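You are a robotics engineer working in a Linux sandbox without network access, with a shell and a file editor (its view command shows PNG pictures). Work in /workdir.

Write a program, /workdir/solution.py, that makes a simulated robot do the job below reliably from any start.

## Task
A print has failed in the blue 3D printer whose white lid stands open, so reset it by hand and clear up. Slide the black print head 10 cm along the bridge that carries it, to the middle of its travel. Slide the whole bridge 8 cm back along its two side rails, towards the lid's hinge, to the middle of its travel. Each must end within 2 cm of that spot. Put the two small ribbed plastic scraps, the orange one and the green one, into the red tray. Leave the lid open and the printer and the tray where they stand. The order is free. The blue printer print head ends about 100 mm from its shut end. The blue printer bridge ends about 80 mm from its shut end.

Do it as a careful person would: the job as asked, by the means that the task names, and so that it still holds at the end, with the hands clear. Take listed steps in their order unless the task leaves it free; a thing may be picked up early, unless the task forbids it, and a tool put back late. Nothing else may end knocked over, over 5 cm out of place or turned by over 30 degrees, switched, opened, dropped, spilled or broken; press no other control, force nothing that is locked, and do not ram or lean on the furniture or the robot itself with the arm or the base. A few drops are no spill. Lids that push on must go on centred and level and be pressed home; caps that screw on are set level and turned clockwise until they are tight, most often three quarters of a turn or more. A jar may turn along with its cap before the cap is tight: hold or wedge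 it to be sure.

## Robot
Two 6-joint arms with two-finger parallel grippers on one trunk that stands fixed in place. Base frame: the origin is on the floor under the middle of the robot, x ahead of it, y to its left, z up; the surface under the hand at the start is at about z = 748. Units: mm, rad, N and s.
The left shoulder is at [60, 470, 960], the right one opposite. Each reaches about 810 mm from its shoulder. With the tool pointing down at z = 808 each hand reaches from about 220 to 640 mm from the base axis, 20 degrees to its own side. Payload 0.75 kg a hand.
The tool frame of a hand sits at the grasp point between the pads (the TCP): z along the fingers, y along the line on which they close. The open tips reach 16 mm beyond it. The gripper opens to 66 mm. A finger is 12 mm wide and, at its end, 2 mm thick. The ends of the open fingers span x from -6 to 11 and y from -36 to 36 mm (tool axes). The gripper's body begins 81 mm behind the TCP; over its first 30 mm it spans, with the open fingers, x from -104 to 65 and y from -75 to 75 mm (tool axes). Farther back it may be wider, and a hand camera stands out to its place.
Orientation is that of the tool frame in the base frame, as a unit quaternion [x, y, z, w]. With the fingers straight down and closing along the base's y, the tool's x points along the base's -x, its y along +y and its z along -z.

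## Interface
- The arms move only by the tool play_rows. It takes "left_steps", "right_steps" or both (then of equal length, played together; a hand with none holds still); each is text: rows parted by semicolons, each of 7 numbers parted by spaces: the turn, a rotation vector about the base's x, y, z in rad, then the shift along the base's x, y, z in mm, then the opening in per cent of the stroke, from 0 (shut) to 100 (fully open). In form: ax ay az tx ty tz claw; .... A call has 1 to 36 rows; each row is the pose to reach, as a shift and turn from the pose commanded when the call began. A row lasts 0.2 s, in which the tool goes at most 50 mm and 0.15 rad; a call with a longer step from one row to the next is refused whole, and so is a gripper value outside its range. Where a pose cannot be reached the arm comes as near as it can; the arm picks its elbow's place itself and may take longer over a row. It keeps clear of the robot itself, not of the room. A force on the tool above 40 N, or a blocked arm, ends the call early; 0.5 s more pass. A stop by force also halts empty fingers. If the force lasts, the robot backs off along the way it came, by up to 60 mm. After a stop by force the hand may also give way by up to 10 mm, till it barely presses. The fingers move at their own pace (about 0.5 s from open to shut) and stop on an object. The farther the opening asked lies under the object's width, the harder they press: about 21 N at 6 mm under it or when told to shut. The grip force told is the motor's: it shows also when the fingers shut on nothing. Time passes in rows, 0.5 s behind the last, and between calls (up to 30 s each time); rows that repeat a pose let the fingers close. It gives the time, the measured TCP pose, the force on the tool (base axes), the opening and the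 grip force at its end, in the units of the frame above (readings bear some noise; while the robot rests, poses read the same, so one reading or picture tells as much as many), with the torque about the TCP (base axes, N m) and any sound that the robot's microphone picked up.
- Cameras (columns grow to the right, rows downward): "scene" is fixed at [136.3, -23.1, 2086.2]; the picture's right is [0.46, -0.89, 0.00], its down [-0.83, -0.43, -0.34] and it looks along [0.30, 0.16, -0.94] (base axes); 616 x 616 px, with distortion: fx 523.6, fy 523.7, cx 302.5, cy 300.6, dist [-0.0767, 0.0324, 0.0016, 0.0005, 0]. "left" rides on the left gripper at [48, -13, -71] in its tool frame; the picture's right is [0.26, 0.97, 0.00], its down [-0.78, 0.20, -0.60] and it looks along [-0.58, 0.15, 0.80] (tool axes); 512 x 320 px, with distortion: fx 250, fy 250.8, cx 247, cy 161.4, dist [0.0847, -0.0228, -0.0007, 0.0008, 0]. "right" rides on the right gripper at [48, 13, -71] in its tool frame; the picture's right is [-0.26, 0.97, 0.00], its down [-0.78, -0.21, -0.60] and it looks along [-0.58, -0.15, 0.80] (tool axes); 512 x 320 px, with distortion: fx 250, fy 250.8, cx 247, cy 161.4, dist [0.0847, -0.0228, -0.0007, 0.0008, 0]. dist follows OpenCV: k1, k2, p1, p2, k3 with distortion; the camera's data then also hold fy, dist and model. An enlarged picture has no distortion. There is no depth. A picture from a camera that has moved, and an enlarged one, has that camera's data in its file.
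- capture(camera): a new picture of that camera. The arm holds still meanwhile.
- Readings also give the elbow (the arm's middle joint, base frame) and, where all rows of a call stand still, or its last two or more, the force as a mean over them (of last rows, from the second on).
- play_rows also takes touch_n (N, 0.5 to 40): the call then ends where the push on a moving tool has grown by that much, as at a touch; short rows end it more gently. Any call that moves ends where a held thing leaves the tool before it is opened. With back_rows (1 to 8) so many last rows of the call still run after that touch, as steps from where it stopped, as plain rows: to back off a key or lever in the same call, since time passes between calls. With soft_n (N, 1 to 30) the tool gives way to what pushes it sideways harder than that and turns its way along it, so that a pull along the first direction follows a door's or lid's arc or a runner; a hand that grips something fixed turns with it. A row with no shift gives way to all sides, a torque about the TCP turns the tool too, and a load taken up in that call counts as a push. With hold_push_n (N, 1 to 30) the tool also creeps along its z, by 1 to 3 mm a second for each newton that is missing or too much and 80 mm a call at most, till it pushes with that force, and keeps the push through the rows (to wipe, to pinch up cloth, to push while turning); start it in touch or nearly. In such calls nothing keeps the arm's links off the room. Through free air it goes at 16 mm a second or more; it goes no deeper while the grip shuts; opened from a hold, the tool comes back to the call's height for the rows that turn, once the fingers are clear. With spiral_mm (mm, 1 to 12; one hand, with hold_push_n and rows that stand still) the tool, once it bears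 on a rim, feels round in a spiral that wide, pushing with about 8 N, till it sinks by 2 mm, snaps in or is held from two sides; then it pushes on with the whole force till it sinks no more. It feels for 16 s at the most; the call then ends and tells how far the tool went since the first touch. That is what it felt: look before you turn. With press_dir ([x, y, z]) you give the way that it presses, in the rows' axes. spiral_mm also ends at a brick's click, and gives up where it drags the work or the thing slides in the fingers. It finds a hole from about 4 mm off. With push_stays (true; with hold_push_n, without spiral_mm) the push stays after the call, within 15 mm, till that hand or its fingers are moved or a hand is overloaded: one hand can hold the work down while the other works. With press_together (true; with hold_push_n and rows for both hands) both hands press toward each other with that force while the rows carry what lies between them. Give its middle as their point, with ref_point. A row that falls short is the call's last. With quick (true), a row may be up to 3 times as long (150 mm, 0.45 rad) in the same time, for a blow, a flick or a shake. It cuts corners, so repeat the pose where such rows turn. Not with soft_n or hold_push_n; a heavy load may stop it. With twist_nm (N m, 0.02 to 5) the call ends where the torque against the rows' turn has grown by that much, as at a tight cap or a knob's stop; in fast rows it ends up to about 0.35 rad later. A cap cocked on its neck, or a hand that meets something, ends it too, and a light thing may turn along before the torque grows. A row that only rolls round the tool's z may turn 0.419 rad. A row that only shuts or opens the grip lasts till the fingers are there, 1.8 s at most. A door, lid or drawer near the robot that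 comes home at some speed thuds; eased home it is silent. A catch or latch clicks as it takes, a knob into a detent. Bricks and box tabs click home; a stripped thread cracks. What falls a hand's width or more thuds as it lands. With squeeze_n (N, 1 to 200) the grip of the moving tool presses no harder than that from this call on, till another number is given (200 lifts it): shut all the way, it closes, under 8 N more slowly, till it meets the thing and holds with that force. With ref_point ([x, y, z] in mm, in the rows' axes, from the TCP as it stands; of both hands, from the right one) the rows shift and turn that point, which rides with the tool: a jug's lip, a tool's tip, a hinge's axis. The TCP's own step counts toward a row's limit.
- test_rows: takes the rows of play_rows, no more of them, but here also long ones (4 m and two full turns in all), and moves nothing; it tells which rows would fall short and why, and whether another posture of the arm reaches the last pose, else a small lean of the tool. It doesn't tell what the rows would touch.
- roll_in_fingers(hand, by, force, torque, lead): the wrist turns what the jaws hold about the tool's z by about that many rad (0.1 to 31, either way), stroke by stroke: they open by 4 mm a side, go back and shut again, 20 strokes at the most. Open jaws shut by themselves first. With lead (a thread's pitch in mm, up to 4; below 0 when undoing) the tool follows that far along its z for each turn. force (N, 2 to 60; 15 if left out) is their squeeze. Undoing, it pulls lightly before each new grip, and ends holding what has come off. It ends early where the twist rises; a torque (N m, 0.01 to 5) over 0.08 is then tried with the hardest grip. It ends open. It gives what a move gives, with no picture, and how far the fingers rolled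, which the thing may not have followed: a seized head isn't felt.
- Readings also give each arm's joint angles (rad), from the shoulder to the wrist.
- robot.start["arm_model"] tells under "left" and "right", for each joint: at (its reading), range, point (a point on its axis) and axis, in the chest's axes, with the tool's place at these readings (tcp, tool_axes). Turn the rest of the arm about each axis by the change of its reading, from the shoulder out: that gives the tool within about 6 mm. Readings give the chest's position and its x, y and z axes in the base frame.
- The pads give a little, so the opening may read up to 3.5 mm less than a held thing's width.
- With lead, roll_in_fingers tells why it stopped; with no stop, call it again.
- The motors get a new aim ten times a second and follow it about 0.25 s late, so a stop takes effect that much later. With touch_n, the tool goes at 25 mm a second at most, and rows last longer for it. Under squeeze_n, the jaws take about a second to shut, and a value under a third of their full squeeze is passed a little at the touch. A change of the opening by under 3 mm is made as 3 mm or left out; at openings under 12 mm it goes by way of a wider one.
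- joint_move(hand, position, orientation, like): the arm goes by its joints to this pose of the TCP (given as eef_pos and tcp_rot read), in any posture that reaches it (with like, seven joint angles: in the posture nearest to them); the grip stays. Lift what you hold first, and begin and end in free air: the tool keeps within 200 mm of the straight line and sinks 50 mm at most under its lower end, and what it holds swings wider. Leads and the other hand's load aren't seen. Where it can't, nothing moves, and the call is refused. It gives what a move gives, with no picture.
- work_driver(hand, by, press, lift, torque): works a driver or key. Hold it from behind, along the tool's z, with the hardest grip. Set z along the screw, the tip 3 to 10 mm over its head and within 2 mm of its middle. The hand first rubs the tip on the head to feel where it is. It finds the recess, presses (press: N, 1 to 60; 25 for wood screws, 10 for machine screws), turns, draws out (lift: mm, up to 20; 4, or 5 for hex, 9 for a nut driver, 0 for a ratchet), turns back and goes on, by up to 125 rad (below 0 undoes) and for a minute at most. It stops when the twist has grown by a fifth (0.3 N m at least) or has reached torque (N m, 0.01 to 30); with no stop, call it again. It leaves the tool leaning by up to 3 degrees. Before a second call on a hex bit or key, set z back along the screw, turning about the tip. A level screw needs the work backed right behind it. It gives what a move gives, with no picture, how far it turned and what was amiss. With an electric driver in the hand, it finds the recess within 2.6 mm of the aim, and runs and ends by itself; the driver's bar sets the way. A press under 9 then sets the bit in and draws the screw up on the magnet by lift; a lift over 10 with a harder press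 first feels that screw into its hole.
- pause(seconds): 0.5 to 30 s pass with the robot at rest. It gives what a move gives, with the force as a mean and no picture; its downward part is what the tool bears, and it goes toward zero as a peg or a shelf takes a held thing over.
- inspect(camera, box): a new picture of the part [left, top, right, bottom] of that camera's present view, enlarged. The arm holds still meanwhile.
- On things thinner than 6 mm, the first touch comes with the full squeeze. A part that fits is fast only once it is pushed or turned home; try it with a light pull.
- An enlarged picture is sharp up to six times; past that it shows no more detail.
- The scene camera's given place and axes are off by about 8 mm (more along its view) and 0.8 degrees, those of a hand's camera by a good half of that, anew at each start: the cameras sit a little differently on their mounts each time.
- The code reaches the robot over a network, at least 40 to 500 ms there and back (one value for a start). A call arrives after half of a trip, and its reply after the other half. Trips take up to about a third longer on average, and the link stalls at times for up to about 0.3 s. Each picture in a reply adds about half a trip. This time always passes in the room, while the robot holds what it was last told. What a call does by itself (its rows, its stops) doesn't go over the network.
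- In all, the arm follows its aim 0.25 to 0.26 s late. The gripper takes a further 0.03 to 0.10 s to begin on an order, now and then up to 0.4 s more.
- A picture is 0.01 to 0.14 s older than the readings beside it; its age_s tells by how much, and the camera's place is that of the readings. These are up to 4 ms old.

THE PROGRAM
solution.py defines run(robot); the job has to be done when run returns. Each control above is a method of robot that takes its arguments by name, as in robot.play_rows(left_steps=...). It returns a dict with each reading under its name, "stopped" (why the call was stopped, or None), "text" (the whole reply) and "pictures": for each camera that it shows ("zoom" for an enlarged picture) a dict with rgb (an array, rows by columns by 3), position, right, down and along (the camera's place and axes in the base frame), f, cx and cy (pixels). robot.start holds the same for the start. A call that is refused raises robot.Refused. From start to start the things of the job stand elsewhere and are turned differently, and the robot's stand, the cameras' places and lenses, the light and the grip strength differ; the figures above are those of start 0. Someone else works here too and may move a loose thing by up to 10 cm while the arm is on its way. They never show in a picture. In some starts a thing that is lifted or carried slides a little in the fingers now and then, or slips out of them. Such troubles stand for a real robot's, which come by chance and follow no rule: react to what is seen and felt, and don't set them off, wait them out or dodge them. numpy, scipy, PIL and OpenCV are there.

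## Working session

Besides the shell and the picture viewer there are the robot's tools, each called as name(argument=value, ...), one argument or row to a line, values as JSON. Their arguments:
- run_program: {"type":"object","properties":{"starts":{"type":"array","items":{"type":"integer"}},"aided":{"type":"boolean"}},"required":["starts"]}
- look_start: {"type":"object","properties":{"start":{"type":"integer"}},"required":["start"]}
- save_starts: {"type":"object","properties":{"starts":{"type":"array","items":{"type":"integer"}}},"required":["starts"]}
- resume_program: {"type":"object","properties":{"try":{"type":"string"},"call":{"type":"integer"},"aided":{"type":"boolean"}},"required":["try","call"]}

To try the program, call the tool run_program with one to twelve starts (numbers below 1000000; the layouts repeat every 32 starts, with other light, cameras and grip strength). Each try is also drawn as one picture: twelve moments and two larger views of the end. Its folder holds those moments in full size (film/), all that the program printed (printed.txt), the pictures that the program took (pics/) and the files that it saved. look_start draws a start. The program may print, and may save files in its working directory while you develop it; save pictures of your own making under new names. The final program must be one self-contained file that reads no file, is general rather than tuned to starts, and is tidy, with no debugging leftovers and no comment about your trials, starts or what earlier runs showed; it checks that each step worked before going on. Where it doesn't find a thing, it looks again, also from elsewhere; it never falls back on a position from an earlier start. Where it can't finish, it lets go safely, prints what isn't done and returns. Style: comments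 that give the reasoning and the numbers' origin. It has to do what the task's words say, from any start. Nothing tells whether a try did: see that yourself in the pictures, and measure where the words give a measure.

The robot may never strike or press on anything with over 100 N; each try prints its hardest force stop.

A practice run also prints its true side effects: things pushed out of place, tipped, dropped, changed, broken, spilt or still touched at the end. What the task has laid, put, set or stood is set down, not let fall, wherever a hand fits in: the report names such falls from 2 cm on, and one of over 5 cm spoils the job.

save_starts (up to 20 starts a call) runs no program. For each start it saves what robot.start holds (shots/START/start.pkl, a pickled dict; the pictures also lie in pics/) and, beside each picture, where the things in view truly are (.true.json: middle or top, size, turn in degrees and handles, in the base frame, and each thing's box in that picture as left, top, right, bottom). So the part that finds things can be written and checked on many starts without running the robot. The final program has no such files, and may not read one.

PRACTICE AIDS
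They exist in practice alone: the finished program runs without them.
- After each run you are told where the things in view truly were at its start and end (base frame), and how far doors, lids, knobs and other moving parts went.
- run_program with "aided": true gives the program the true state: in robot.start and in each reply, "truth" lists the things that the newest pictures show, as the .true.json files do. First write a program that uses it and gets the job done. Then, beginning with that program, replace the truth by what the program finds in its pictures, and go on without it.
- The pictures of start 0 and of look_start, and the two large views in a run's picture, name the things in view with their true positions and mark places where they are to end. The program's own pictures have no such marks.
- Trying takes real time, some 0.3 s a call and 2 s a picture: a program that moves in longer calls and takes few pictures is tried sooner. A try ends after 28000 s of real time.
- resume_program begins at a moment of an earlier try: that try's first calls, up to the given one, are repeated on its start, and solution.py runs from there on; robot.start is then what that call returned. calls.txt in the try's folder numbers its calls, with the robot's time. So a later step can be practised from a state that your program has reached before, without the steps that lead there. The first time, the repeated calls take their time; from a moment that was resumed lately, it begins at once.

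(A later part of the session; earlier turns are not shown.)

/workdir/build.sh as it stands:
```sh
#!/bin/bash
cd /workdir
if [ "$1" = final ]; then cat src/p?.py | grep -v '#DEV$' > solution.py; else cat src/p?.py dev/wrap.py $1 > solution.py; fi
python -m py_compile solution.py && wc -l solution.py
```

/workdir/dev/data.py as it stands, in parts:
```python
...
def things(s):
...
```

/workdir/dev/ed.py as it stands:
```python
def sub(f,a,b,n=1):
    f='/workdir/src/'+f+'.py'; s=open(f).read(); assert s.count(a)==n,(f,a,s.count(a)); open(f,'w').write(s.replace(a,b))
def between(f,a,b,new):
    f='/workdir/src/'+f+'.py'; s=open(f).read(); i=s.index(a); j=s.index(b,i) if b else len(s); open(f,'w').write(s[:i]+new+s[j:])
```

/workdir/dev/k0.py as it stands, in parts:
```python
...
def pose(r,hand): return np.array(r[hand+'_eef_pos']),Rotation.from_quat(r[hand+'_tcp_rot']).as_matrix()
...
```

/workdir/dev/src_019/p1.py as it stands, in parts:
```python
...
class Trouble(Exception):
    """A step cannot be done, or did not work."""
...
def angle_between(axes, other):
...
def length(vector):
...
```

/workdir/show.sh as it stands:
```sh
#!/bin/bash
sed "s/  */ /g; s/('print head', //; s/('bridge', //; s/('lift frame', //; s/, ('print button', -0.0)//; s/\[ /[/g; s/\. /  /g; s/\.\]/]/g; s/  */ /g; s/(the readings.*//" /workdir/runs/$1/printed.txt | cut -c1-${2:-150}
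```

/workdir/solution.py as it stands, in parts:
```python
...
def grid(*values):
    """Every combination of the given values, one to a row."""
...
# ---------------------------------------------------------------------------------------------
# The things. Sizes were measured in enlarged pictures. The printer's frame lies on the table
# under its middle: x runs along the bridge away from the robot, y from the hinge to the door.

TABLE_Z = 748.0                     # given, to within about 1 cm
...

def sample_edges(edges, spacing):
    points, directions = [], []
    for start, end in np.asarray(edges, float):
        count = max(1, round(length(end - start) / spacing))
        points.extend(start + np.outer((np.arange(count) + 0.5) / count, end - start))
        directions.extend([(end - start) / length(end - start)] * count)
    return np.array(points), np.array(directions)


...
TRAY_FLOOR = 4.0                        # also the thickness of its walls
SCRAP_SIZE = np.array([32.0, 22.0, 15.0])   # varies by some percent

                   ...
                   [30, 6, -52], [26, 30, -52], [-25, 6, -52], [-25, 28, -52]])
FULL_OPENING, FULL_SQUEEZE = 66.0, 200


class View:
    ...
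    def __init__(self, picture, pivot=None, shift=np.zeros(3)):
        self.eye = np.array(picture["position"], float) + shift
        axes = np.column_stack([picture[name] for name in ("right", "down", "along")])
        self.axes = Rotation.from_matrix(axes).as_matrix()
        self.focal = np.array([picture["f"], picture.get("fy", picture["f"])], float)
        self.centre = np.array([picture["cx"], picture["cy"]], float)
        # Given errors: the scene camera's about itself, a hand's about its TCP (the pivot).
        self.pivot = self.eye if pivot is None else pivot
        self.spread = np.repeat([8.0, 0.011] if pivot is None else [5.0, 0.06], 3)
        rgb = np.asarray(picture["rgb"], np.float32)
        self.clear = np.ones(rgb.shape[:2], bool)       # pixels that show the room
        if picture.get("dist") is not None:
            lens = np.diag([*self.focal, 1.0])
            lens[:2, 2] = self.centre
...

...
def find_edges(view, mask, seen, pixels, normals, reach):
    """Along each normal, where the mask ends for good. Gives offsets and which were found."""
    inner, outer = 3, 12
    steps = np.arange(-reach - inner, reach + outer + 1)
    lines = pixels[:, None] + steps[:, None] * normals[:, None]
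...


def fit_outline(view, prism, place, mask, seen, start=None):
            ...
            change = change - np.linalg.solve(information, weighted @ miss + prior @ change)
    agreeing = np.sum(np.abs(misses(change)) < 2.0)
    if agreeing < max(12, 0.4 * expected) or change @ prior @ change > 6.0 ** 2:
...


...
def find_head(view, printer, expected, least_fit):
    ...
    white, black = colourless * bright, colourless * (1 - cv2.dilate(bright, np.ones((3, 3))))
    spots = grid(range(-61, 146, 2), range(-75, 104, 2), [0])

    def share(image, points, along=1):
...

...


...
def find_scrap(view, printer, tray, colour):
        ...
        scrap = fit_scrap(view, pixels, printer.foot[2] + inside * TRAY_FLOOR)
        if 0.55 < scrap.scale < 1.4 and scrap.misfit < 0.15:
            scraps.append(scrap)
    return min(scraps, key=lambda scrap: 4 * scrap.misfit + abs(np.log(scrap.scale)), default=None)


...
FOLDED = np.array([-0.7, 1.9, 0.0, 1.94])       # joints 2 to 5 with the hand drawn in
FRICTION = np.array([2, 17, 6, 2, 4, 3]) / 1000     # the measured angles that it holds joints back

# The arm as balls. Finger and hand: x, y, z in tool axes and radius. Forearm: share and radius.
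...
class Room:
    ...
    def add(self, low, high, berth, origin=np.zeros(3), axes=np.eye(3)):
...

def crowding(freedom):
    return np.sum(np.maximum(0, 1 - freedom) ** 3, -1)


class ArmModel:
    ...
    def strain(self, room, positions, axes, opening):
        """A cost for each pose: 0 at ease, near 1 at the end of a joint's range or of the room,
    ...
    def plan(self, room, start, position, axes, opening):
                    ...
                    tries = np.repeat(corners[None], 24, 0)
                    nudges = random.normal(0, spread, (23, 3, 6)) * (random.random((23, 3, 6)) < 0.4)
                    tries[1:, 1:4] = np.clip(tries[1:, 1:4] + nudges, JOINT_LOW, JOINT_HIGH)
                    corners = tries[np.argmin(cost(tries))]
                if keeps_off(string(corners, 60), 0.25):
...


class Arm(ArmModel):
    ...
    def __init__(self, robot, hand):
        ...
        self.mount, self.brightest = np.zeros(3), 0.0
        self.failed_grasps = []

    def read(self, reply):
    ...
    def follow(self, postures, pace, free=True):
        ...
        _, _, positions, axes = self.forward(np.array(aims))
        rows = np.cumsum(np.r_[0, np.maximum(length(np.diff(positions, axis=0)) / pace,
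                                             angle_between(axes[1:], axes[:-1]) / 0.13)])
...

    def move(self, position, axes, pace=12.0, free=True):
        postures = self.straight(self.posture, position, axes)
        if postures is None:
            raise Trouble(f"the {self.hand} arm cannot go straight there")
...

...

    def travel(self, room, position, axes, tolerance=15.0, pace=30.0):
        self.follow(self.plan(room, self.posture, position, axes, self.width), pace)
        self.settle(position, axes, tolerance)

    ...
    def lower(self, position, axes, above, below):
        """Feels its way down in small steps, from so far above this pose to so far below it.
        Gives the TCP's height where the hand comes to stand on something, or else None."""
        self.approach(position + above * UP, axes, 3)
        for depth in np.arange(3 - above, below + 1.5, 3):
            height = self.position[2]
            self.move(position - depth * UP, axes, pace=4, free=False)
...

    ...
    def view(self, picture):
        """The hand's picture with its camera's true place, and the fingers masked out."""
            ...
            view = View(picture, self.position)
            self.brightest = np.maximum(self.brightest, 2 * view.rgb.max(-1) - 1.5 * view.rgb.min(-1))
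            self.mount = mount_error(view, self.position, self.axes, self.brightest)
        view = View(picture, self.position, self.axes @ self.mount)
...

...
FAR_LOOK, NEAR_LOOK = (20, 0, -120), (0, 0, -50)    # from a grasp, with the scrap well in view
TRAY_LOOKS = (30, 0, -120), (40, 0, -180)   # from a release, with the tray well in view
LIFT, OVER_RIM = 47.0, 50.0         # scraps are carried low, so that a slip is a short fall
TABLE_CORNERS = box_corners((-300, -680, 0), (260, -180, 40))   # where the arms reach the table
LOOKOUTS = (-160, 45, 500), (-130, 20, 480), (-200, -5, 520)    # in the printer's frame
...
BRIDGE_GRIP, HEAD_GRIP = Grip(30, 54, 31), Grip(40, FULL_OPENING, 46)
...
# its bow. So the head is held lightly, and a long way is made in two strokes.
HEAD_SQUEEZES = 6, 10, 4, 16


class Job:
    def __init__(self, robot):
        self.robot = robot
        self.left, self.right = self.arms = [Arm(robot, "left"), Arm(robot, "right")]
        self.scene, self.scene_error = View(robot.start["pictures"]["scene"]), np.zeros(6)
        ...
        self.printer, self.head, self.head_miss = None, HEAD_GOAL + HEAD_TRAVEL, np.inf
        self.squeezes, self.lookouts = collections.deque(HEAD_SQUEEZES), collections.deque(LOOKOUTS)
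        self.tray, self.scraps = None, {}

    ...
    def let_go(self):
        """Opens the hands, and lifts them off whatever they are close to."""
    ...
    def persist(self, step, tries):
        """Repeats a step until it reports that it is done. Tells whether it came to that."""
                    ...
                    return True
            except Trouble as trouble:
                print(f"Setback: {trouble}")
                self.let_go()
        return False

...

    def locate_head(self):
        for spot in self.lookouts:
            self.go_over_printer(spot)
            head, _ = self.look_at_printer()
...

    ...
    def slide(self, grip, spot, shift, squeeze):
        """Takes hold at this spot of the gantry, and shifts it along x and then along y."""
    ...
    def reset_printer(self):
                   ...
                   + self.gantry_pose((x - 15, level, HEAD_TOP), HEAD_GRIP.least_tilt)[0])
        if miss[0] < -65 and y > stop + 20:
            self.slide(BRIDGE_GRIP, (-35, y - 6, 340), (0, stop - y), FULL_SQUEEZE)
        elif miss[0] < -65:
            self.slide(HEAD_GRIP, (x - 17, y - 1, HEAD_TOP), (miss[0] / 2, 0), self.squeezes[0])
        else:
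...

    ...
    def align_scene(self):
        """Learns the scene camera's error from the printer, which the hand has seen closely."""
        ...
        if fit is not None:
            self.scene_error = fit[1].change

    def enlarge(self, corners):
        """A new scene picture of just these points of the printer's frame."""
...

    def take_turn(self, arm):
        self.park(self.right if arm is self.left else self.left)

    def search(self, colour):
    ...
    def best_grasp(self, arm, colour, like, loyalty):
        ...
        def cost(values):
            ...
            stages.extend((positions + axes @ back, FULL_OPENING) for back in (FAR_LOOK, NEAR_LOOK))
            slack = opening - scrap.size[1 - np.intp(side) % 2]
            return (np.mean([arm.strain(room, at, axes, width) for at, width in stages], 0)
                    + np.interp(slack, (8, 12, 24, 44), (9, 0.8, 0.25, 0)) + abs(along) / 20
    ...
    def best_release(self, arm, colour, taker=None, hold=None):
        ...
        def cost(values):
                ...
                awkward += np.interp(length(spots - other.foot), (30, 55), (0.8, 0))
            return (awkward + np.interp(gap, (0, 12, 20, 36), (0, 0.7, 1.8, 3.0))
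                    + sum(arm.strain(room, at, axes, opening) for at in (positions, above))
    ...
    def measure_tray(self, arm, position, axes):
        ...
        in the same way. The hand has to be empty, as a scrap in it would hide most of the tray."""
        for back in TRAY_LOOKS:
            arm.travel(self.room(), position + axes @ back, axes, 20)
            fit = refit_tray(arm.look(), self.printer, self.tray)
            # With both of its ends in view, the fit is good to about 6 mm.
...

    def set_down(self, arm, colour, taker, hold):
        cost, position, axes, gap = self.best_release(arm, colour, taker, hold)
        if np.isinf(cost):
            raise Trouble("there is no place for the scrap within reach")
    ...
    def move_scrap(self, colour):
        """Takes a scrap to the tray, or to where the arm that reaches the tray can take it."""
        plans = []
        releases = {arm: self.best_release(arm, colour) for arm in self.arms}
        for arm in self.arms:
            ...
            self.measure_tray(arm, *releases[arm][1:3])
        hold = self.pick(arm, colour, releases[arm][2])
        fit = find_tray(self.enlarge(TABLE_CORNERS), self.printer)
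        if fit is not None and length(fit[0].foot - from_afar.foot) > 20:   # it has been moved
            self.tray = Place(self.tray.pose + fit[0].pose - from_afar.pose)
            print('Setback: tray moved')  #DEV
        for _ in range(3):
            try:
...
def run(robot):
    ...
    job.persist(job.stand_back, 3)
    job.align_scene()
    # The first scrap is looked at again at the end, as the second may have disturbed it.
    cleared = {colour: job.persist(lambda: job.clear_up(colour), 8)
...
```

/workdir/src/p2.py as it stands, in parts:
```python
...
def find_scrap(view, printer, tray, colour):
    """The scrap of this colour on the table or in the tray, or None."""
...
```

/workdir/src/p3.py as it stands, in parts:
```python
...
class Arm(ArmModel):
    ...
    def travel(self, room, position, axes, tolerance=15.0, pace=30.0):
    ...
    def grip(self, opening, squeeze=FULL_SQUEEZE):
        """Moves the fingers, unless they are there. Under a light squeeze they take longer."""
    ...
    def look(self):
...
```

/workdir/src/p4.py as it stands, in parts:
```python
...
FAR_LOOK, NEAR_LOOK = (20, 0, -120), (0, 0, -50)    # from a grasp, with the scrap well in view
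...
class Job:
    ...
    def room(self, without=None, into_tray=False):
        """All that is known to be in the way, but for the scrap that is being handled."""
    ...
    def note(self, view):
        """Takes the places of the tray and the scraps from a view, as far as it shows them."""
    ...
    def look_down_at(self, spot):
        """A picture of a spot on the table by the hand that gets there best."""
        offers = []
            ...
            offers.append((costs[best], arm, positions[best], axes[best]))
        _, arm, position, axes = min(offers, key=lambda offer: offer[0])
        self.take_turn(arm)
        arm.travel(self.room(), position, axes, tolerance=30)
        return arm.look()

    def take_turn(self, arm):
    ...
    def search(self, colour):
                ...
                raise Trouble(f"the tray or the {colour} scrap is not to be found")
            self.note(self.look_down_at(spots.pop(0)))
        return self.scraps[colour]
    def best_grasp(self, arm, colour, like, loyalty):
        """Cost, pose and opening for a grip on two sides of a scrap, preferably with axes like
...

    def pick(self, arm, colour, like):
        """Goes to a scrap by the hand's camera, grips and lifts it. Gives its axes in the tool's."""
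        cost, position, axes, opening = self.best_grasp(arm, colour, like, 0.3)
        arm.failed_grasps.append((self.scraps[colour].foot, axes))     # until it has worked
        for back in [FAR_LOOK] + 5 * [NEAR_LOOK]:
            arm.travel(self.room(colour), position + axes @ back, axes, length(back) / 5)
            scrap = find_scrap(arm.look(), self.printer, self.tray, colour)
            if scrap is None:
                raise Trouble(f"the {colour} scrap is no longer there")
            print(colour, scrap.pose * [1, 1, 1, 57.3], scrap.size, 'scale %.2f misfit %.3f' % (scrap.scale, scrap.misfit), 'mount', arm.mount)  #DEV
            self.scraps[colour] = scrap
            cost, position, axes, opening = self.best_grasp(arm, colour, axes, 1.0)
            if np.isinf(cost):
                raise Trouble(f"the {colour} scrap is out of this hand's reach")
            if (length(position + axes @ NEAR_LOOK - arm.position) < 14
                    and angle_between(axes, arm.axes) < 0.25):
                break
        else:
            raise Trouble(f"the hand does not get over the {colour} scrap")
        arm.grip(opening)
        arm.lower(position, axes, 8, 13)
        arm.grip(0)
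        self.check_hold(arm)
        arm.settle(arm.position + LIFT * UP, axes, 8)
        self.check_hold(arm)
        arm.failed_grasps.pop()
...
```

View /workdir/runs/020_start334/film.png

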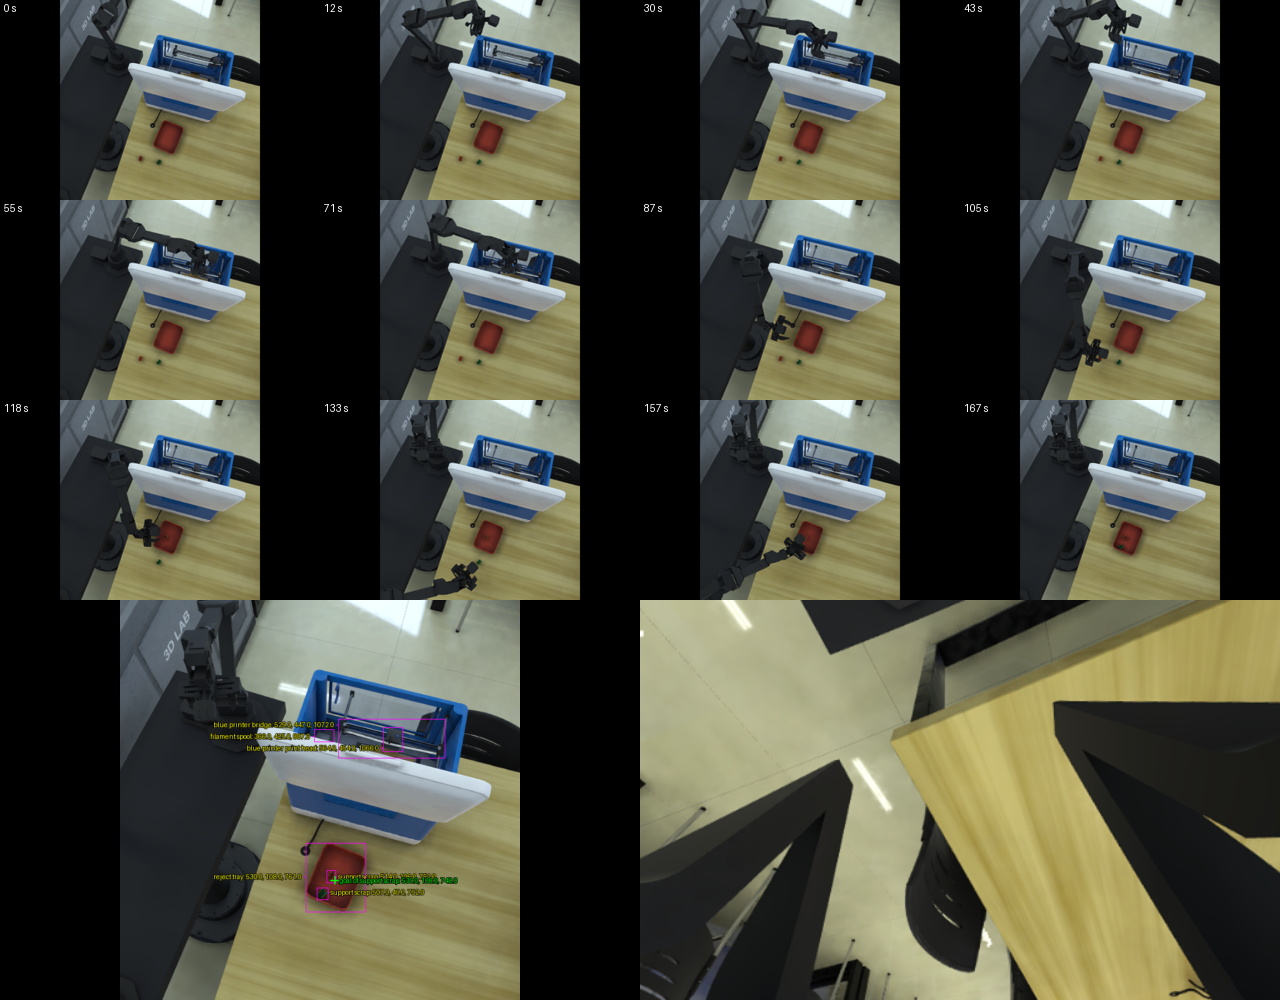

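```bash
cd /workdir && for d in 020_start299 020_start337 020_start340; do echo == $d; ./show.sh $d 135 | grep -B12 -A5 Setback | grep -vE "^release|^grasp|park" | sed 's/way [-+]* lead \[[^]]*\]//'; done
```

```text
== 020_start299
 #103 l pick to [525 142 858] err [1.3 1.6 5.1]  F [-15 15 0] w 66.0 bend 1.12
 #104 pic18 left [99.4), 82.9), 2.3)]
green [612.3 157 741.2 104 ] [32 22 15] scale 1.09 misfit 0.071 mount [3.4 2.2 -4.2]
 #105 l pick to [584 150 801] err [-3.4 -2.4 -1.6]  F [-15 12 4] w 66.0 bend 0.93
 #106 pic19 left [99.4), 82.9), 2.3)]
green [606.4 156.4 741.2 108 ] [32 22 15] scale 1.18 misfit 0.077 mount [4 1.8 -3.7]
 #107 l settle to [592 152 784] err [0.1 1.4 -0.1]  F [-19 16 4] w 66.0 bend 0.86
 #108 l settle to [604 156 767] err [-1.3 2 -1.2]  F [-20 14 6] w 66.0 bend 0.80
 #109 l lower to [604 156 764] err [2.8 -0.6 2.1]  F [-17 14 8] w 66.0 bend 0.78
 #110 l lower to [604 156 761] err [3.1 -1.3 5 ]  F [-18 14 12] w 66.0 bend 0.78
Setback: the scrap is not in the fingers
 #114 l settle to [612 151 825] err [0.8 -2.1 -6.8]  F [-3 2 -7] w 66.0 bend 0.72
 #116 pic20 scene 
tray [719.2 220.6 742.2 175.8]
orange [704.1 227.2 745.2 176 ] [32 22 15] scale 1.09 misfit 0.043
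== 020_start337
 #64 l pick to [303 72 810] err [1.4 -2.8 1.9]  F [1 -4 5] w 65.7 bend 1.38
 #65 pic13 left [93.2), 84.7), 1.3)]
orange [305.4 70.9 742 28 ] [32 22 15] scale 1.06 misfit 0.026 mount [3.8 -0.2 -4.7]
 #66 l settle to [306 71 790] err [-0.9 1.3 -0.9]  F [-9 12 3] w 65.7 bend 1.37
 #67 l settle to [308 72 768] err [-0.7 -0.1 -0.5]  F [-7 11 4] w 65.7 bend 1.36
 #68 l lower to [308 72 765] err [0.9 -0.5 -0.2]  F [1 -3 4] w 65.7 bend 1.37
 #69 l lower to [308 72 762] err [0.2 1.3 -1.6]  F [-8 15 4] w 65.7 bend 1.37
 #70 l lower to [308 72 759] err [0.2 1.1 0.9]  F [-9 16 8] w 65.2 bend 1.37
 #71 l lower to [308 72 756] err [1 -0.6 3.7]  F [-5 9 12] w 66.0 bend 1.37
 #72 l lower to [308 72 753] err [1 -0.7 6.6]  F [-4 8 18] w 66.0 bend 1.37
Setback: the scrap is not in the fingers
 #76 l settle to [309 71 810] err [0.2 0.9 -3.7]  F [-1 1 -8] w 65.7 bend 1.36
 #78 pic14 scene 
tray [556 62.1 740.6 2.1]
orange [359.3 24.5 742 16 ] [32 22 15] scale 0.97 misfit 0.033
== 020_start340
HEAD [55.2 79.5] fit 0.92 second 0.72
gantry [40 0] spare 0.72
gantry [40 0] spare 0.71
gantry [40 0] spare 0.72
 #42 l slide to [580 387 1143] err [1.1 -0.4 -9 ]  F [-13 3 -6] w 66.0 bend 1.08
 #43 pic7 left [51.3), 78.2), 1.2)]
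printer [525.8 381.5 754.6 -3.3] cam [0.1 0.9 3.6 -0.3 -1.4 1.1] mount [-0.4 -6.6 -0.9]
HEAD [50.1 82.3] fit 0.83 second 0.66
 #44 l settle to [588 388 1121] err [-0.6 -0.7 3 ]  F [2 -1 7] w 66.0 bend 1.11
 #45 l settle to [596 387 1099] err [-0.7 0.7 -1.2]  F [1 0 8] w 66.0 bend 1.17
width 46.3
 #47 l slide to [551 391 1099] err [0.9 -2.3 -1.1]  F [-3 0 0] w 37.4 bend 1.16
Setback: stopped in row 8 (left hand): the held thing left the tool; the commanded pose is now the measured one
 #49 l settle to [551 388 1147] err [-0.5 -0.3 -4.3]  F [-18 3 -11] w 65.5 bend 0.96
 #50 l go_over_p to [369 436 1240] err [-2.5 1.6 6.3]  F [0 0 -9] w 65.5 bend 0.92
 #51 pic8 left [65.2), 81.5), 1.5)]
printer [525.9 381.6 754.5 -3.3] cam [-0.2 -0.2 1.1 -1.2 -1.5 -0.2] mount [-1.8 -7 -0.5]
HEAD [64.8 82 ] fit 1.03 second 0.75
```

```bash
cd /workdir/dev && cp -r ../src src_020 && python - <<'E'
from ed import *
# never go to a pose that was judged impossible
sub('p4','''        _, arm, position, axes = min(offers, key=lambda offer: offer[0])
        self.take_turn(arm)
        arm.travel(self.room(), position, axes, tolerance=30)
        return arm.look()
''','''        cost, arm, position, axes = min(offers, key=lambda offer: offer[0])
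        if np.isfinite(cost):
            self.take_turn(arm)
            arm.travel(self.room(), position, axes, tolerance=30)
            self.note(arm.look())
''')
sub('p4','''"""A picture of a spot on the table by the hand that gets there best."""''','''"""Looks at a spot on the table with the hand that gets there best, if any does."""''')
sub('p4','self.note(self.look_down_at(spots.pop(0)))','self.look_down_at(spots.pop(0))')
between('p4','''    def pick(self''','''        arm.grip(opening)
        arm.lower''','''    def pick(self, arm, colour, like):
        """Homes in on a scrap by the hand's camera and lifts it. Gives its axes in the tool's."""
        def grasp(*preference):
            cost, *choice = self.best_grasp(arm, colour, *preference)
            if np.isinf(cost):
                raise Trouble(f"the {colour} scrap is out of the {arm.hand} hand's reach")
            return choice

        # The grasp counts as failed until it has worked, so that another one is tried next.
        arm.failed_grasps.append((self.scraps[colour].foot, like))
        position, axes, opening = grasp(like, 0.3)
        for back in [FAR_LOOK] + 5 * [NEAR_LOOK]:
            arm.travel(self.room(colour), position + axes @ back, axes, length(back) / 5)
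            scrap = find_scrap(arm.look(), self.printer, self.tray, colour)
            if scrap is None:
                raise Trouble(f"the {colour} scrap is no longer there")
            print(colour, scrap.pose * [1, 1, 1, 57.3], scrap.size, 'scale %.2f misfit %.3f' % (scrap.scale, scrap.misfit), 'mount', arm.mount)  #DEV
            self.scraps[colour] = scrap
            position, axes, opening = grasp(axes, 1.0)
            if (length(position + axes @ NEAR_LOOK - arm.position) < 14
                    and angle_between(axes, arm.axes) < 0.25):
                break
        else:
            raise Trouble(f"the hand does not get over the {colour} scrap")
''')
E
grep -n "failed" ../src/p4.py
```

```text
272:        failed = [axes for foot, axes in arm.failed_grasps if length(foot - scrap.foot) < 45]
292:                    + sum(np.maximum(0.6, 1.2 - angle_between(axes, other)) for other in failed))
347:        # The grasp counts as failed until it has worked, so that another one is tried next.
348:        arm.failed_grasps.append((self.scraps[colour].foot, like))
369:        arm.failed_grasps.pop()
```

```bash
cd /workdir/dev && python - <<'E'
from ed import *
sub('p4','''        # The grasp counts as failed until it has worked, so that another one is tried next.
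        arm.failed_grasps.append((self.scraps[colour].foot, like))
''','')
sub('p4','''        arm.failed_grasps.pop()
''','')
sub('p4','''        hold = self.pick(arm, colour, releases[arm][2])
''','''        try:
            hold = self.pick(arm, colour, releases[arm][2])
        except Trouble:     # so that another grasp, or the other arm, is tried next
            arm.failed_grasps.append((self.scraps[colour].foot, arm.axes))
            raise
''')
sub('p4','length(foot - scrap.foot) < 45]','length(foot - scrap.foot) < 55]')
sub('p4','''        for back in TRAY_LOOKS:
            arm.travel(self.room(), position + axes @ back, axes, 20)
''','''        for lookout in position + TRAY_LOOKS @ axes.T:
            if np.isinf(arm.strain(self.room(), lookout[None], axes[None], FULL_OPENING)[0]):
                continue
            arm.travel(self.room(), lookout, axes, 20)
''')
sub('p4','''            except Trouble as trouble:
                print(f"Setback: {trouble}")
                self.let_go()''','''            except (Trouble, self.robot.Refused) as trouble:
                print(f"Setback: {trouble}")
                self.let_go()''')
sub('p4','''            self.scene_error = fit[1].change
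''','''            self.scene_error = fit[1].change
        return fit is not None
''')
sub('p4','''    job.align_scene()
''','''    job.persist(job.align_scene, 2)     # the hands' cameras can make up for it if this fails
''')
E
cd .. && ./build.sh final && awk 'length>100{print FILENAME": "FNR": "length}' solution.py; python -m pyflakes solution.py 2>&1 | head; python - <<'E'
import re,ast
s=open('/workdir/solution.py').read()
names=set()
for n in ast.walk(ast.parse(s)):
    if isinstance(n,(ast.FunctionDef,ast.ClassDef)): names.add(n.name)
    if isinstance(n,ast.Name) and isinstance(n.ctx,ast.Store): names.add(n.id)
    if isinstance(n,ast.Attribute) and isinstance(n.ctx,ast.Store): names.add(n.attr)
print([n for n in names if len(re.findall(r'\b'+n+r'\b',s))<2])
E
cat dev/t_plan.py
```

```text
1269 solution.py
solution.py: 674: 101
solution.py: 805: 102
python3.13: No module named pyflakes
['run']
from lib import *
class Rb: pass
for s in (map(int,sys.argv[1:]) if sys.argv[1:] else range(32)):
    t=truth(s); r=Rb(); r.start=load(s); j=Job(r)
    j.printer=Place([*t['c'],t['z'],t['yaw']]); j.tray=Place([*t['tray']['centre'][:2],t['z'],np.radians(t['tray']['yaw'])])
    j.scraps={c:Scrap([*x['centre'][:2],t['z'],np.radians(x['yaw'])],SCRAP_SIZE,1,0) for c,x in zip(COLOURS,t['scraps'])}
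    print('==',s); t0=time.time()
    rel={a:j.best_release(a,'orange') for a in j.arms}
    a=min(j.arms,key=lambda a:rel[a][0])
    for c in COLOURS: j.best_grasp(a,c,rel[a][2],0.3)
```

```bash
cd /workdir/dev && python - <<'E'
from ed import *
# ---- p1
sub('p1','''# The things. Sizes were measured in enlarged pictures. The printer's frame lies on the table
# under its middle: x runs along the bridge away from the robot, y from the hinge to the door.
''','''# The things, by their nominal sizes; the printer's details are measured in enlarged pictures.
# The printer's frame lies on the table under its middle: x runs along the bridge away from the
# robot, y from the hinge to the door.
''')
sub('p1','''def sample_edges(edges, spacing):
''','''def sample_edges(edges, spacing):
    """Evenly spaced points on straight edges, each with its edge's direction."""
''')
sub('p1','''SCRAP_SIZE = np.array([32.0, 22.0, 15.0])   # varies by some percent''','''SCRAP_SIZE = np.array([32.0, 22.0, 15.0])   # varies by some percent, so its scale is fitted''')
# ---- p2
sub('p2','''FULL_OPENING, FULL_SQUEEZE = 66.0, 200
''','''FULL_OPENING, FULL_SQUEEZE = 66.0, 200      # as given; that squeeze stands for no limit
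''')
sub('p2','''        self.spread = np.repeat(''','''        self.change = np.zeros(6)
        self.spread = np.repeat(''')
sub('p2','''    inner, outer = 3, 12
''','''    inner, outer = 3, 12        # pixels of mask before an edge, and without it after the edge
''')
sub('p2','''    agreeing = np.sum(''','''    # A true fit has a fair share of the outline on edges, within six standard deviations.
    agreeing = np.sum(''')
sub('p2','''    spots = grid(range(-61, 146, 2), range(-75, 104, 2), [0])
''','''    spots = grid(range(-61, 146, 2), range(-75, 104, 2), [0])   # the travel of both slides
''')
sub('p2','''        if 0.55 < scrap.scale < 1.4 and scrap.misfit < 0.15:
''','''        if 0.55 < scrap.scale < 1.4 and scrap.misfit < 0.15:    # it may be half hidden
''')
# ---- p3
sub('p3','''FRICTION = np.array([2, 17, 6, 2, 4, 3]) / 1000     # the measured angles that it holds joints back
''','''FRICTION = np.array([2, 17, 6, 2, 4, 3]) / 1000     # half of each joint's measured dead band
''')
sub('p3','''def crowding(freedom):
''','''def crowding(freedom):
    """A cost that rises from 0 at a box's berth to 1 at its surface."""
''')
sub('p3','''                    nudges = random.normal(0, spread, (23, 3, 6)) * (random.random((23, 3, 6)) < 0.4)
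''','''                    nudges = random.normal(0, spread, (23, 3, 6))
                    nudges *= random.random(nudges.shape) < 0.4
''')
sub('p3','''            self.brightest = np.maximum(self.brightest, 2 * view.rgb.max(-1) - 1.5 * view.rgb.min(-1))
''','''            vivid = 2 * view.rgb.max(-1) - 1.5 * view.rgb.min(-1)
            self.brightest = np.maximum(self.brightest, vivid)
''')
sub('p3','''        rows = np.cumsum(''','''        # A row may turn by 0.15 rad at most.
        rows = np.cumsum(''')
sub('p3','''        self.failed_grasps = []
''','''        self.failed_grasps = []     # places and tool axes
''')
sub('p3','''    def move(self, position, axes, pace=12.0, free=True):
''','''    def move(self, position, axes, pace=12.0, free=True):
        """Goes straight to a pose."""
''')
sub('p3','''    def travel(self, room, position, axes, tolerance=15.0, pace=30.0):
''','''    def travel(self, room, position, axes, tolerance=15.0, pace=30.0):
        """Goes to a pose, round whatever is in the way."""
''')
sub('p3','''        Gives the TCP's height where the hand comes to stand on something, or else None."""
''','''        Gives the TCP's height where the hand comes to stand on something, or else None.
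        Friction hides a light touch in the force, but the soft joints show it: the hand stays
        behind its command."""
''')
# ---- p4
sub('p4','''TRAY_LOOKS = (30, 0, -120), (40, 0, -180)   # from a release, with the tray well in view
''','''TRAY_LOOKS = (30, 0, -120), (40, 0, -180)           # from a release, with the tray well in view
''')
sub('p4','''HEAD_SQUEEZES = 6, 10, 4, 16


class Job:
''','''HEAD_SQUEEZES = 6, 10, 4, 16


class Job:
    """What is known of the room, and the steps. The printer stands before the left arm."""

''')
sub('p4','''        self.squeezes, self.lookouts = collections.deque(HEAD_SQUEEZES), collections.deque(LOOKOUTS)
''','''        self.squeezes = collections.deque(HEAD_SQUEEZES)
        self.lookouts = collections.deque(LOOKOUTS)
''')
sub('p4','''    def locate_head(self):
''','''    def locate_head(self):
        """The head's place in the printer, from the first lookout that shows it."""
''')
sub('p4','''        if miss[0] < -65 and y > stop + 20:
            self.slide(BRIDGE_GRIP, (-35, y - 6, 340), (0, stop - y), FULL_SQUEEZE)
        elif miss[0] < -65:
            self.slide(HEAD_GRIP''','''        far_out = miss[0] < -65
        if far_out and y > stop + 20:       # by its rods, on the near side of the head
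            self.slide(BRIDGE_GRIP, (-35, y - 6, 340), (0, stop - y), FULL_SQUEEZE)
        elif far_out:                       # with the very tips, to spare reach
            self.slide(HEAD_GRIP''')
sub('p4','''    def take_turn(self, arm):
''','''    def take_turn(self, arm):
        """Gets the other arm out of this one's way."""
''')
sub('p4','''            slack = opening - scrap.size[1 - np.intp(side) % 2]
''','''            slack = opening - scrap.size[1 - np.intp(side) % 2]     # aim is good to about 5 mm
''')
sub('p4','''            return (awkward + np.interp(gap''','''            # A gap of 20 mm would be a fall, so it costs more than a strained arm.
            return (awkward + np.interp(gap''')
sub('p4','''    def set_down(self, arm, colour, taker, hold):
''','''    def set_down(self, arm, colour, taker, hold):
        """Carries the held scrap to its place, lowers it and draws the hand out."""
''')
sub('p4','''        plans = []
        releases''','''        plans = []      # passing it from arm to arm costs about as much as a short fall
        releases''')
E
cd .. && ./build.sh final && awk 'length>100{print FILENAME": "FNR": "length}' solution.py; sed -n '/^# The job/,$p' solution.py | sed -n '150,460p'
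```

```text
1289 solution.py
        """Takes hold at this spot of the gantry, and shifts it along x and then along y."""
        arm = self.left
        _, position, axes = self.gantry_pose(spot, grip.least_tilt)
        above = 25 * UP - 25 * axes[:, 2]
        arm.travel(self.room(), position + above, axes, tolerance=10)
        # A finger that came down on the gantry would press it down, so aim again from here.
        head, error = self.look_at_printer(least_fit=0.55)      # only a part of it is in view
        if head is None or abs(head[1] - self.head[1]) > 25:
            raise Trouble("the bridge is not under the hand")
        position = self.printer.to_base(np.add(spot, (0, head[1] - self.head[1] - error[1], 0)))
        arm.settle(position + above / 2, axes, 6)
        arm.grip(grip.opening)
        arm.settle(position, axes, 4)
        arm.grip(0, squeeze)
        if abs(arm.width - grip.width) > 11:
            raise Trouble("the fingers have missed their hold on the gantry")
        goal = np.r_[arm.position[:2], position[2]]
        for direction, distance in zip(self.printer.axes.T, shift):
            aim = goal = goal + distance * direction
            for _ in range(3):      # the load holds the hand back, so aim on by what is missing
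                if min(abs(distance), abs((goal - arm.position) @ direction)) > 4:
                    arm.drag(aim)
                    aim = aim + direction * np.clip((goal - arm.position) @ direction, -12, 12)
        self.head = self.head + shift
        arm.grip(grip.opening)
        arm.withdraw()
        arm.grip(FULL_OPENING)

    def reset_printer(self):
        """Looks where the head stands, and takes it one stroke nearer to its goal."""
        x, y = self.head = self.locate_head()
        miss, last_miss = HEAD_GOAL - self.head, self.head_miss
        if abs(miss).max() < 10:        # half of what the task allows; the rest is for the camera
            return True
        self.head_miss = length(miss)
        if self.head_miss > last_miss - 8:      # no headway, so grip and look in another way
            self.squeezes.rotate(-1)
            self.lookouts.rotate(-1)
        # The bridge goes first, as there is little room for the hand beside the door. It stops
        # halfway if the head would otherwise get out of reach.
        stop = min(HEAD_GOAL[1], HEAD_GOAL[1] + HEAD_TRAVEL[1] / 2, key=lambda level: level / 500
                   + self.gantry_pose((x - 15, level, HEAD_TOP), HEAD_GRIP.least_tilt)[0])
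        far_out = miss[0] < -65
        if far_out and y > stop + 20:       # by its rods, on the near side of the head
            self.slide(BRIDGE_GRIP, (-35, y - 6, 340), (0, stop - y), FULL_SQUEEZE)
        elif far_out:                       # with the very tips, to spare reach
            self.slide(HEAD_GRIP, (x - 17, y - 1, HEAD_TOP), (miss[0] / 2, 0), self.squeezes[0])
        else:
            self.slide(HEAD_GRIP, (x - 10, y - 3, HEAD_TOP - 4), miss, self.squeezes[0])
        return False

    # The scraps

    def align_scene(self):
        """Learns the scene camera's error from the printer, which the hand has seen closely."""
        fit = fit_printer(self.enlarge(PRINTER.corners), self.printer)
        if fit is not None:
            self.scene_error = fit[1].change
        return fit is not None

    def enlarge(self, corners):
        """A new scene picture of just these points of the printer's frame."""
        pixels = self.scene.project(self.printer.to_base(corners))
        limit = np.array(self.scene.clear.shape[::-1])
        half = min(np.ptp(pixels, axis=0).max() / 2 + 15, limit.min() / 2)
        middle = np.clip((pixels.min(0) + pixels.max(0)) / 2, half, limit - half)
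        box = [int(value) for value in (*(middle - half), *(middle + half))]
        picture = self.robot.inspect(camera="scene", box=box)["pictures"]["zoom"]
        return View(picture).moved(self.scene_error)

    def note(self, view):
        """Takes the places of the tray and the scraps from a view, as far as it shows them."""
        fit = find_tray(view, self.printer)
        if fit is not None:
            self.tray, view = fit
        for colour in COLOURS:
            scrap = find_scrap(view, self.printer, self.tray, colour)
            if scrap is not None:
                self.scraps[colour] = scrap

    def look_down_at(self, spot):
        """Looks at a spot on the table with the hand that gets there best, if any does."""
        offers = []
        for arm in self.arms:
            heading, tilt, distance = grid(np.arange(-1.0, 1.1, 0.25), (0, 0.2, 0.4, 0.6, 0.8),
                                           (150, 220, 300)).T
            axes = tool_axes(arm.heading(spot) + heading, tilt)
            positions = spot - distance[:, None] * (axes @ [-0.15, 0, 1])
            costs = arm.strain(self.room(), positions, axes, FULL_OPENING) + tilt - distance / 400
            best = np.argmin(costs)
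            offers.append((costs[best], arm, positions[best], axes[best]))
        cost, arm, position, axes = min(offers, key=lambda offer: offer[0])
        if np.isfinite(cost):
            self.take_turn(arm)
            arm.travel(self.room(), position, axes, tolerance=30)
            self.note(arm.look())

    def take_turn(self, arm):
        """Gets the other arm out of this one's way."""
        self.park(self.right if arm is self.left else self.left)

    def search(self, colour):
        """Finds the tray and a scrap anew: with the scene camera, or else with the hands'."""
        last = self.scraps.pop(colour, None)
        self.stand_back()
        self.note(self.enlarge(TABLE_CORNERS))
        spots = [thing.foot for thing in (last, self.tray) if thing is not None]
        spots.extend(self.printer.to_base(grid((-170, 0), (-280, -430, -600), [0])))
        while self.tray is None or colour not in self.scraps:
            if not spots:
                raise Trouble(f"the tray or the {colour} scrap is not to be found")
            self.look_down_at(spots.pop(0))
        return self.scraps[colour]

    def best_grasp(self, arm, colour, like, loyalty):
        """Cost, pose and opening for a grip on two sides of a scrap, preferably with axes like
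        the given ones. Near a wall it may be skewed, off the middle or less open."""
        scrap, room = self.scraps[colour], self.room(colour)
        failed = [axes for foot, axes in arm.failed_grasps if length(foot - scrap.foot) < 55]

        def poses(values):
            side, skew, tilt, lean, along, opening = values.T
            heading = scrap.yaw + np.floor(side) * np.pi / 2 + skew
            axes = tool_axes(heading, tilt, lean)
            offsets = np.c_[along * np.cos(heading), along * np.sin(heading),
                            9 + opening / 2 * abs(lean)]
            return scrap.foot + offsets - axes @ PINCH, axes

        def cost(values):
            side, skew, tilt, lean, along, opening = values.T
            positions, axes = poses(values)
            stages = [(positions, opening), (positions + LIFT * UP, opening)]
            stages.extend((positions + axes @ back, FULL_OPENING) for back in (FAR_LOOK, NEAR_LOOK))
            slack = opening - scrap.size[1 - np.intp(side) % 2]     # aim is good to about 5 mm
            return (np.mean([arm.strain(room, at, axes, width) for at, width in stages], 0)
                    + np.interp(slack, (8, 12, 24, 44), (9, 0.8, 0.25, 0)) + abs(along) / 20
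                    + 2 * abs(skew) + abs(lean) + 5 * lean ** 2 + 0.3 * tilt ** 2
                    + loyalty * angle_between(axes, like)
                    + sum(np.maximum(0.6, 1.2 - angle_between(axes, other)) for other in failed))

        least, values = cheapest(cost, (0, -0.3, -0.5, -0.3, -7, 32), (3.99, 0.3, 1, 0.3, 7, 66))
        (position,), (axes,) = poses(values[None])
        return least, position, axes, values[-1]

    def best_release(self, arm, colour, taker=None, hold=None):
        """Cost and pose for setting a scrap down, and the gap left under it where the tray's rim
        stops the hand. It goes into the tray, or else onto the table for the taker to pick up.
        hold is the scrap's axes in the tool's."""
        size, room = self.scraps[colour].size, self.room(colour, into_tray=taker is None)
        others = [scrap for name, scrap in self.scraps.items() if name != colour]
        opening = 16 + (SCRAP_SIZE[1] if hold is None else arm.width)
        # On the table it stays clear of the near edge and of the printer's cord.
        place, level, low, high = ((self.tray, TRAY_FLOOR, 33 - TRAY.half, TRAY.half - 33)
                                   if taker is None else
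                                   (self.printer, 0.0, (-190, -700), (0, -320)))

        def poses(values):
            x, y, gap, heading, tilt, roll = values.T
            spots = place.to_base(np.c_[x, y, np.full(len(x), level)])
            axes = tool_axes(arm.heading(spots) + heading, tilt, roll=roll)
            upright = np.tile(UP, (len(x), 1)) if hold is None else (axes @ hold)[:, 2]
            positions = spots + np.outer(gap + abs(upright) @ size / 2, UP) - axes @ PINCH
            return spots, positions, axes, upright[:, 2]

        def cost(values):
            _, _, gap, _, tilt, roll = values.T
            spots, positions, axes, upright = poses(values)
            above = positions + np.outer(OVER_RIM - gap, UP)
            if taker is None:
                awkward = np.sum(np.maximum(0, 55 - TRAY.half + abs(values[:, :2])) ** 2, 1) / 2000
            else:
                awkward = length(spots - taker.shoulder) / 200 + taker.strain(
                    room, spots + 17 * UP, tool_axes(taker.heading(spots), 0.25), 2 * FULL_OPENING)
            for other in others:
                awkward += np.interp(length(spots - other.foot), (30, 55), (0.8, 0))
            # A gap of 20 mm would be a fall, so it costs more than a strained arm.
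            return (awkward + np.interp(gap, (0, 12, 20, 36), (0, 0.7, 1.8, 3.0))
                    + sum(arm.strain(room, at, axes, opening) for at in (positions, above))
                    + 0.3 * tilt ** 2 + 0.05 * abs(roll) + 2 * (1 - upright))

        least, values = cheapest(cost, (*low, 0, -1.0, 0.0, -1.5), (*high, 36, 1.1, 1.0, 1.5))
        _, (position,), (axes,), _ = poses(values[None])
        return least, position, axes, values[2]

    def pick(self, arm, colour, like):
        """Homes in on a scrap by the hand's camera and lifts it. Gives its axes in the tool's."""
        def grasp(*preference):
            cost, *choice = self.best_grasp(arm, colour, *preference)
            if np.isinf(cost):
                raise Trouble(f"the {colour} scrap is out of the {arm.hand} hand's reach")
            return choice

        position, axes, opening = grasp(like, 0.3)
        for back in [FAR_LOOK] + 5 * [NEAR_LOOK]:
            arm.travel(self.room(colour), position + axes @ back, axes, length(back) / 5)
            scrap = find_scrap(arm.look(), self.printer, self.tray, colour)
            if scrap is None:
                raise Trouble(f"the {colour} scrap is no longer there")
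            self.scraps[colour] = scrap
            position, axes, opening = grasp(axes, 1.0)
            if (length(position + axes @ NEAR_LOOK - arm.position) < 14
                    and angle_between(axes, arm.axes) < 0.25):
                break
        else:
            raise Trouble(f"the hand does not get over the {colour} scrap")
        arm.grip(opening)
        arm.lower(position, axes, 8, 13)
        arm.grip(0)
        self.check_hold(arm)
        arm.settle(arm.position + LIFT * UP, axes, 8)
        self.check_hold(arm)
        return axes.T @ scrap.axes

    @staticmethod
    def check_hold(arm):
        if arm.claw > 0 or not SCRAP_SIZE.min() - 6 < arm.width < SCRAP_SIZE.max() + 10:
            raise Trouble("the scrap is not in the fingers")

    def measure_tray(self, arm, position, axes):
        """Looks at the tray from just behind a pose of release, where the arm's readings are off
        in the same way. The hand has to be empty, as a scrap in it would hide most of the tray."""
        for lookout in position + TRAY_LOOKS @ axes.T:
            if np.isinf(arm.strain(self.room(), lookout[None], axes[None], FULL_OPENING)[0]):
                continue
            arm.travel(self.room(), lookout, axes, 20)
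            fit = refit_tray(arm.look(), self.printer, self.tray)
            # With both of its ends in view, the fit is good to about 6 mm.
            if fit is not None and fit[0].covariance.max() < 9 ** 2:
                for scrap in self.scraps.values():      # they were seen with the same error
                    scrap.pose[:2] += (fit[0].foot - self.tray.foot)[:2]
                self.tray = fit[0]
                return

    def set_down(self, arm, colour, taker, hold):
        """Carries the held scrap to its place, lowers it and draws the hand out."""
        cost, position, axes, gap = self.best_release(arm, colour, taker, hold)
        if np.isinf(cost):
            raise Trouble("there is no place for the scrap within reach")
        above = position + (OVER_RIM - gap) * UP
        arm.travel(self.room(colour, into_tray=taker is None), above, axes, 6, pace=20)
        self.check_hold(arm)
        # It may come to rest early, on the other scrap. A planned gap keeps the hand off the rim.
        arm.lower(position, axes, max(21 - gap, 9), 13 if gap < 3 else max(gap - 12, 0))
        arm.grip(arm.width + 16)
        del self.scraps[colour]
        arm.settle(above, axes, 12)
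        arm.travel(self.room(), above - 50 * axes[:, 2], axes)
        arm.grip(FULL_OPENING)

    def move_scrap(self, colour):
        """Takes a scrap to the tray, or to where the arm that reaches the tray can take it."""
        plans = []      # passing it from arm to arm costs about as much as a short fall
        releases = {arm: self.best_release(arm, colour) for arm in self.arms}
        for arm in self.arms:
            grasp_cost = self.best_grasp(arm, colour, releases[arm][2], 0.0)[0]
            plans.extend((grasp_cost + releases[taker][0] + 2.0 * (taker is not arm), arm, taker)
                         for taker in self.arms)
        cost, arm, taker = min(plans, key=lambda plan: plan[0])
        if np.isinf(cost):
            raise Trouble(f"the tray or the {colour} scrap is out of reach")
        self.take_turn(arm)
        from_afar = self.tray
        if taker is arm:
            self.measure_tray(arm, *releases[arm][1:3])
        try:
            hold = self.pick(arm, colour, releases[arm][2])
        except Trouble:     # so that another grasp, or the other arm, is tried next
            arm.failed_grasps.append((self.scraps[colour].foot, arm.axes))
            raise
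        fit = find_tray(self.enlarge(TABLE_CORNERS), self.printer)
        if fit is not None and length(fit[0].foot - from_afar.foot) > 20:   # it has been moved
            self.tray = Place(self.tray.pose + fit[0].pose - from_afar.pose)
        for _ in range(3):
            try:
                return self.set_down(arm, colour, None if taker is arm else taker, hold)
            except Trouble as trouble:
                print(f"Setback: {trouble}")
                self.check_hold(arm)
        return self.set_down(arm, colour, arm, hold)    # back onto the table, not let fall

    def clear_up(self, colour):
        """Looks where a scrap lies, and moves it on unless that is in the tray."""
        scrap = self.search(colour)
        if in_tray(self.tray, scrap.foot):
            return True
        self.move_scrap(colour)
        return False

    def stand_back(self):
        for arm in self.arms:
            self.park(arm)
        return True


def run(robot):
    job = Job(robot)
    if not job.persist(job.locate_printer, 3):
        print("Nothing is done: the printer was not found.")
        return
    if not job.persist(job.reset_printer, 12):
        print("Not done: the print head and the bridge are not at the middle of their travel.")
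    job.persist(job.stand_back, 3)
    job.persist(job.align_scene, 2)     # the hands' cameras can make up for it if this fails
    # The first scrap is looked at again at the end, as the second may have disturbed it.
    cleared = {colour: job.persist(lambda: job.clear_up(colour), 8)
               for colour in (*COLOURS, COLOURS[0])}
    for colour in COLOURS:
        if not cleared[colour]:
            print(f"Not done: the {colour} scrap is not in the tray.")
    if not job.persist(job.stand_back, 3):
        print("Not done: the hands are not drawn back.")
```

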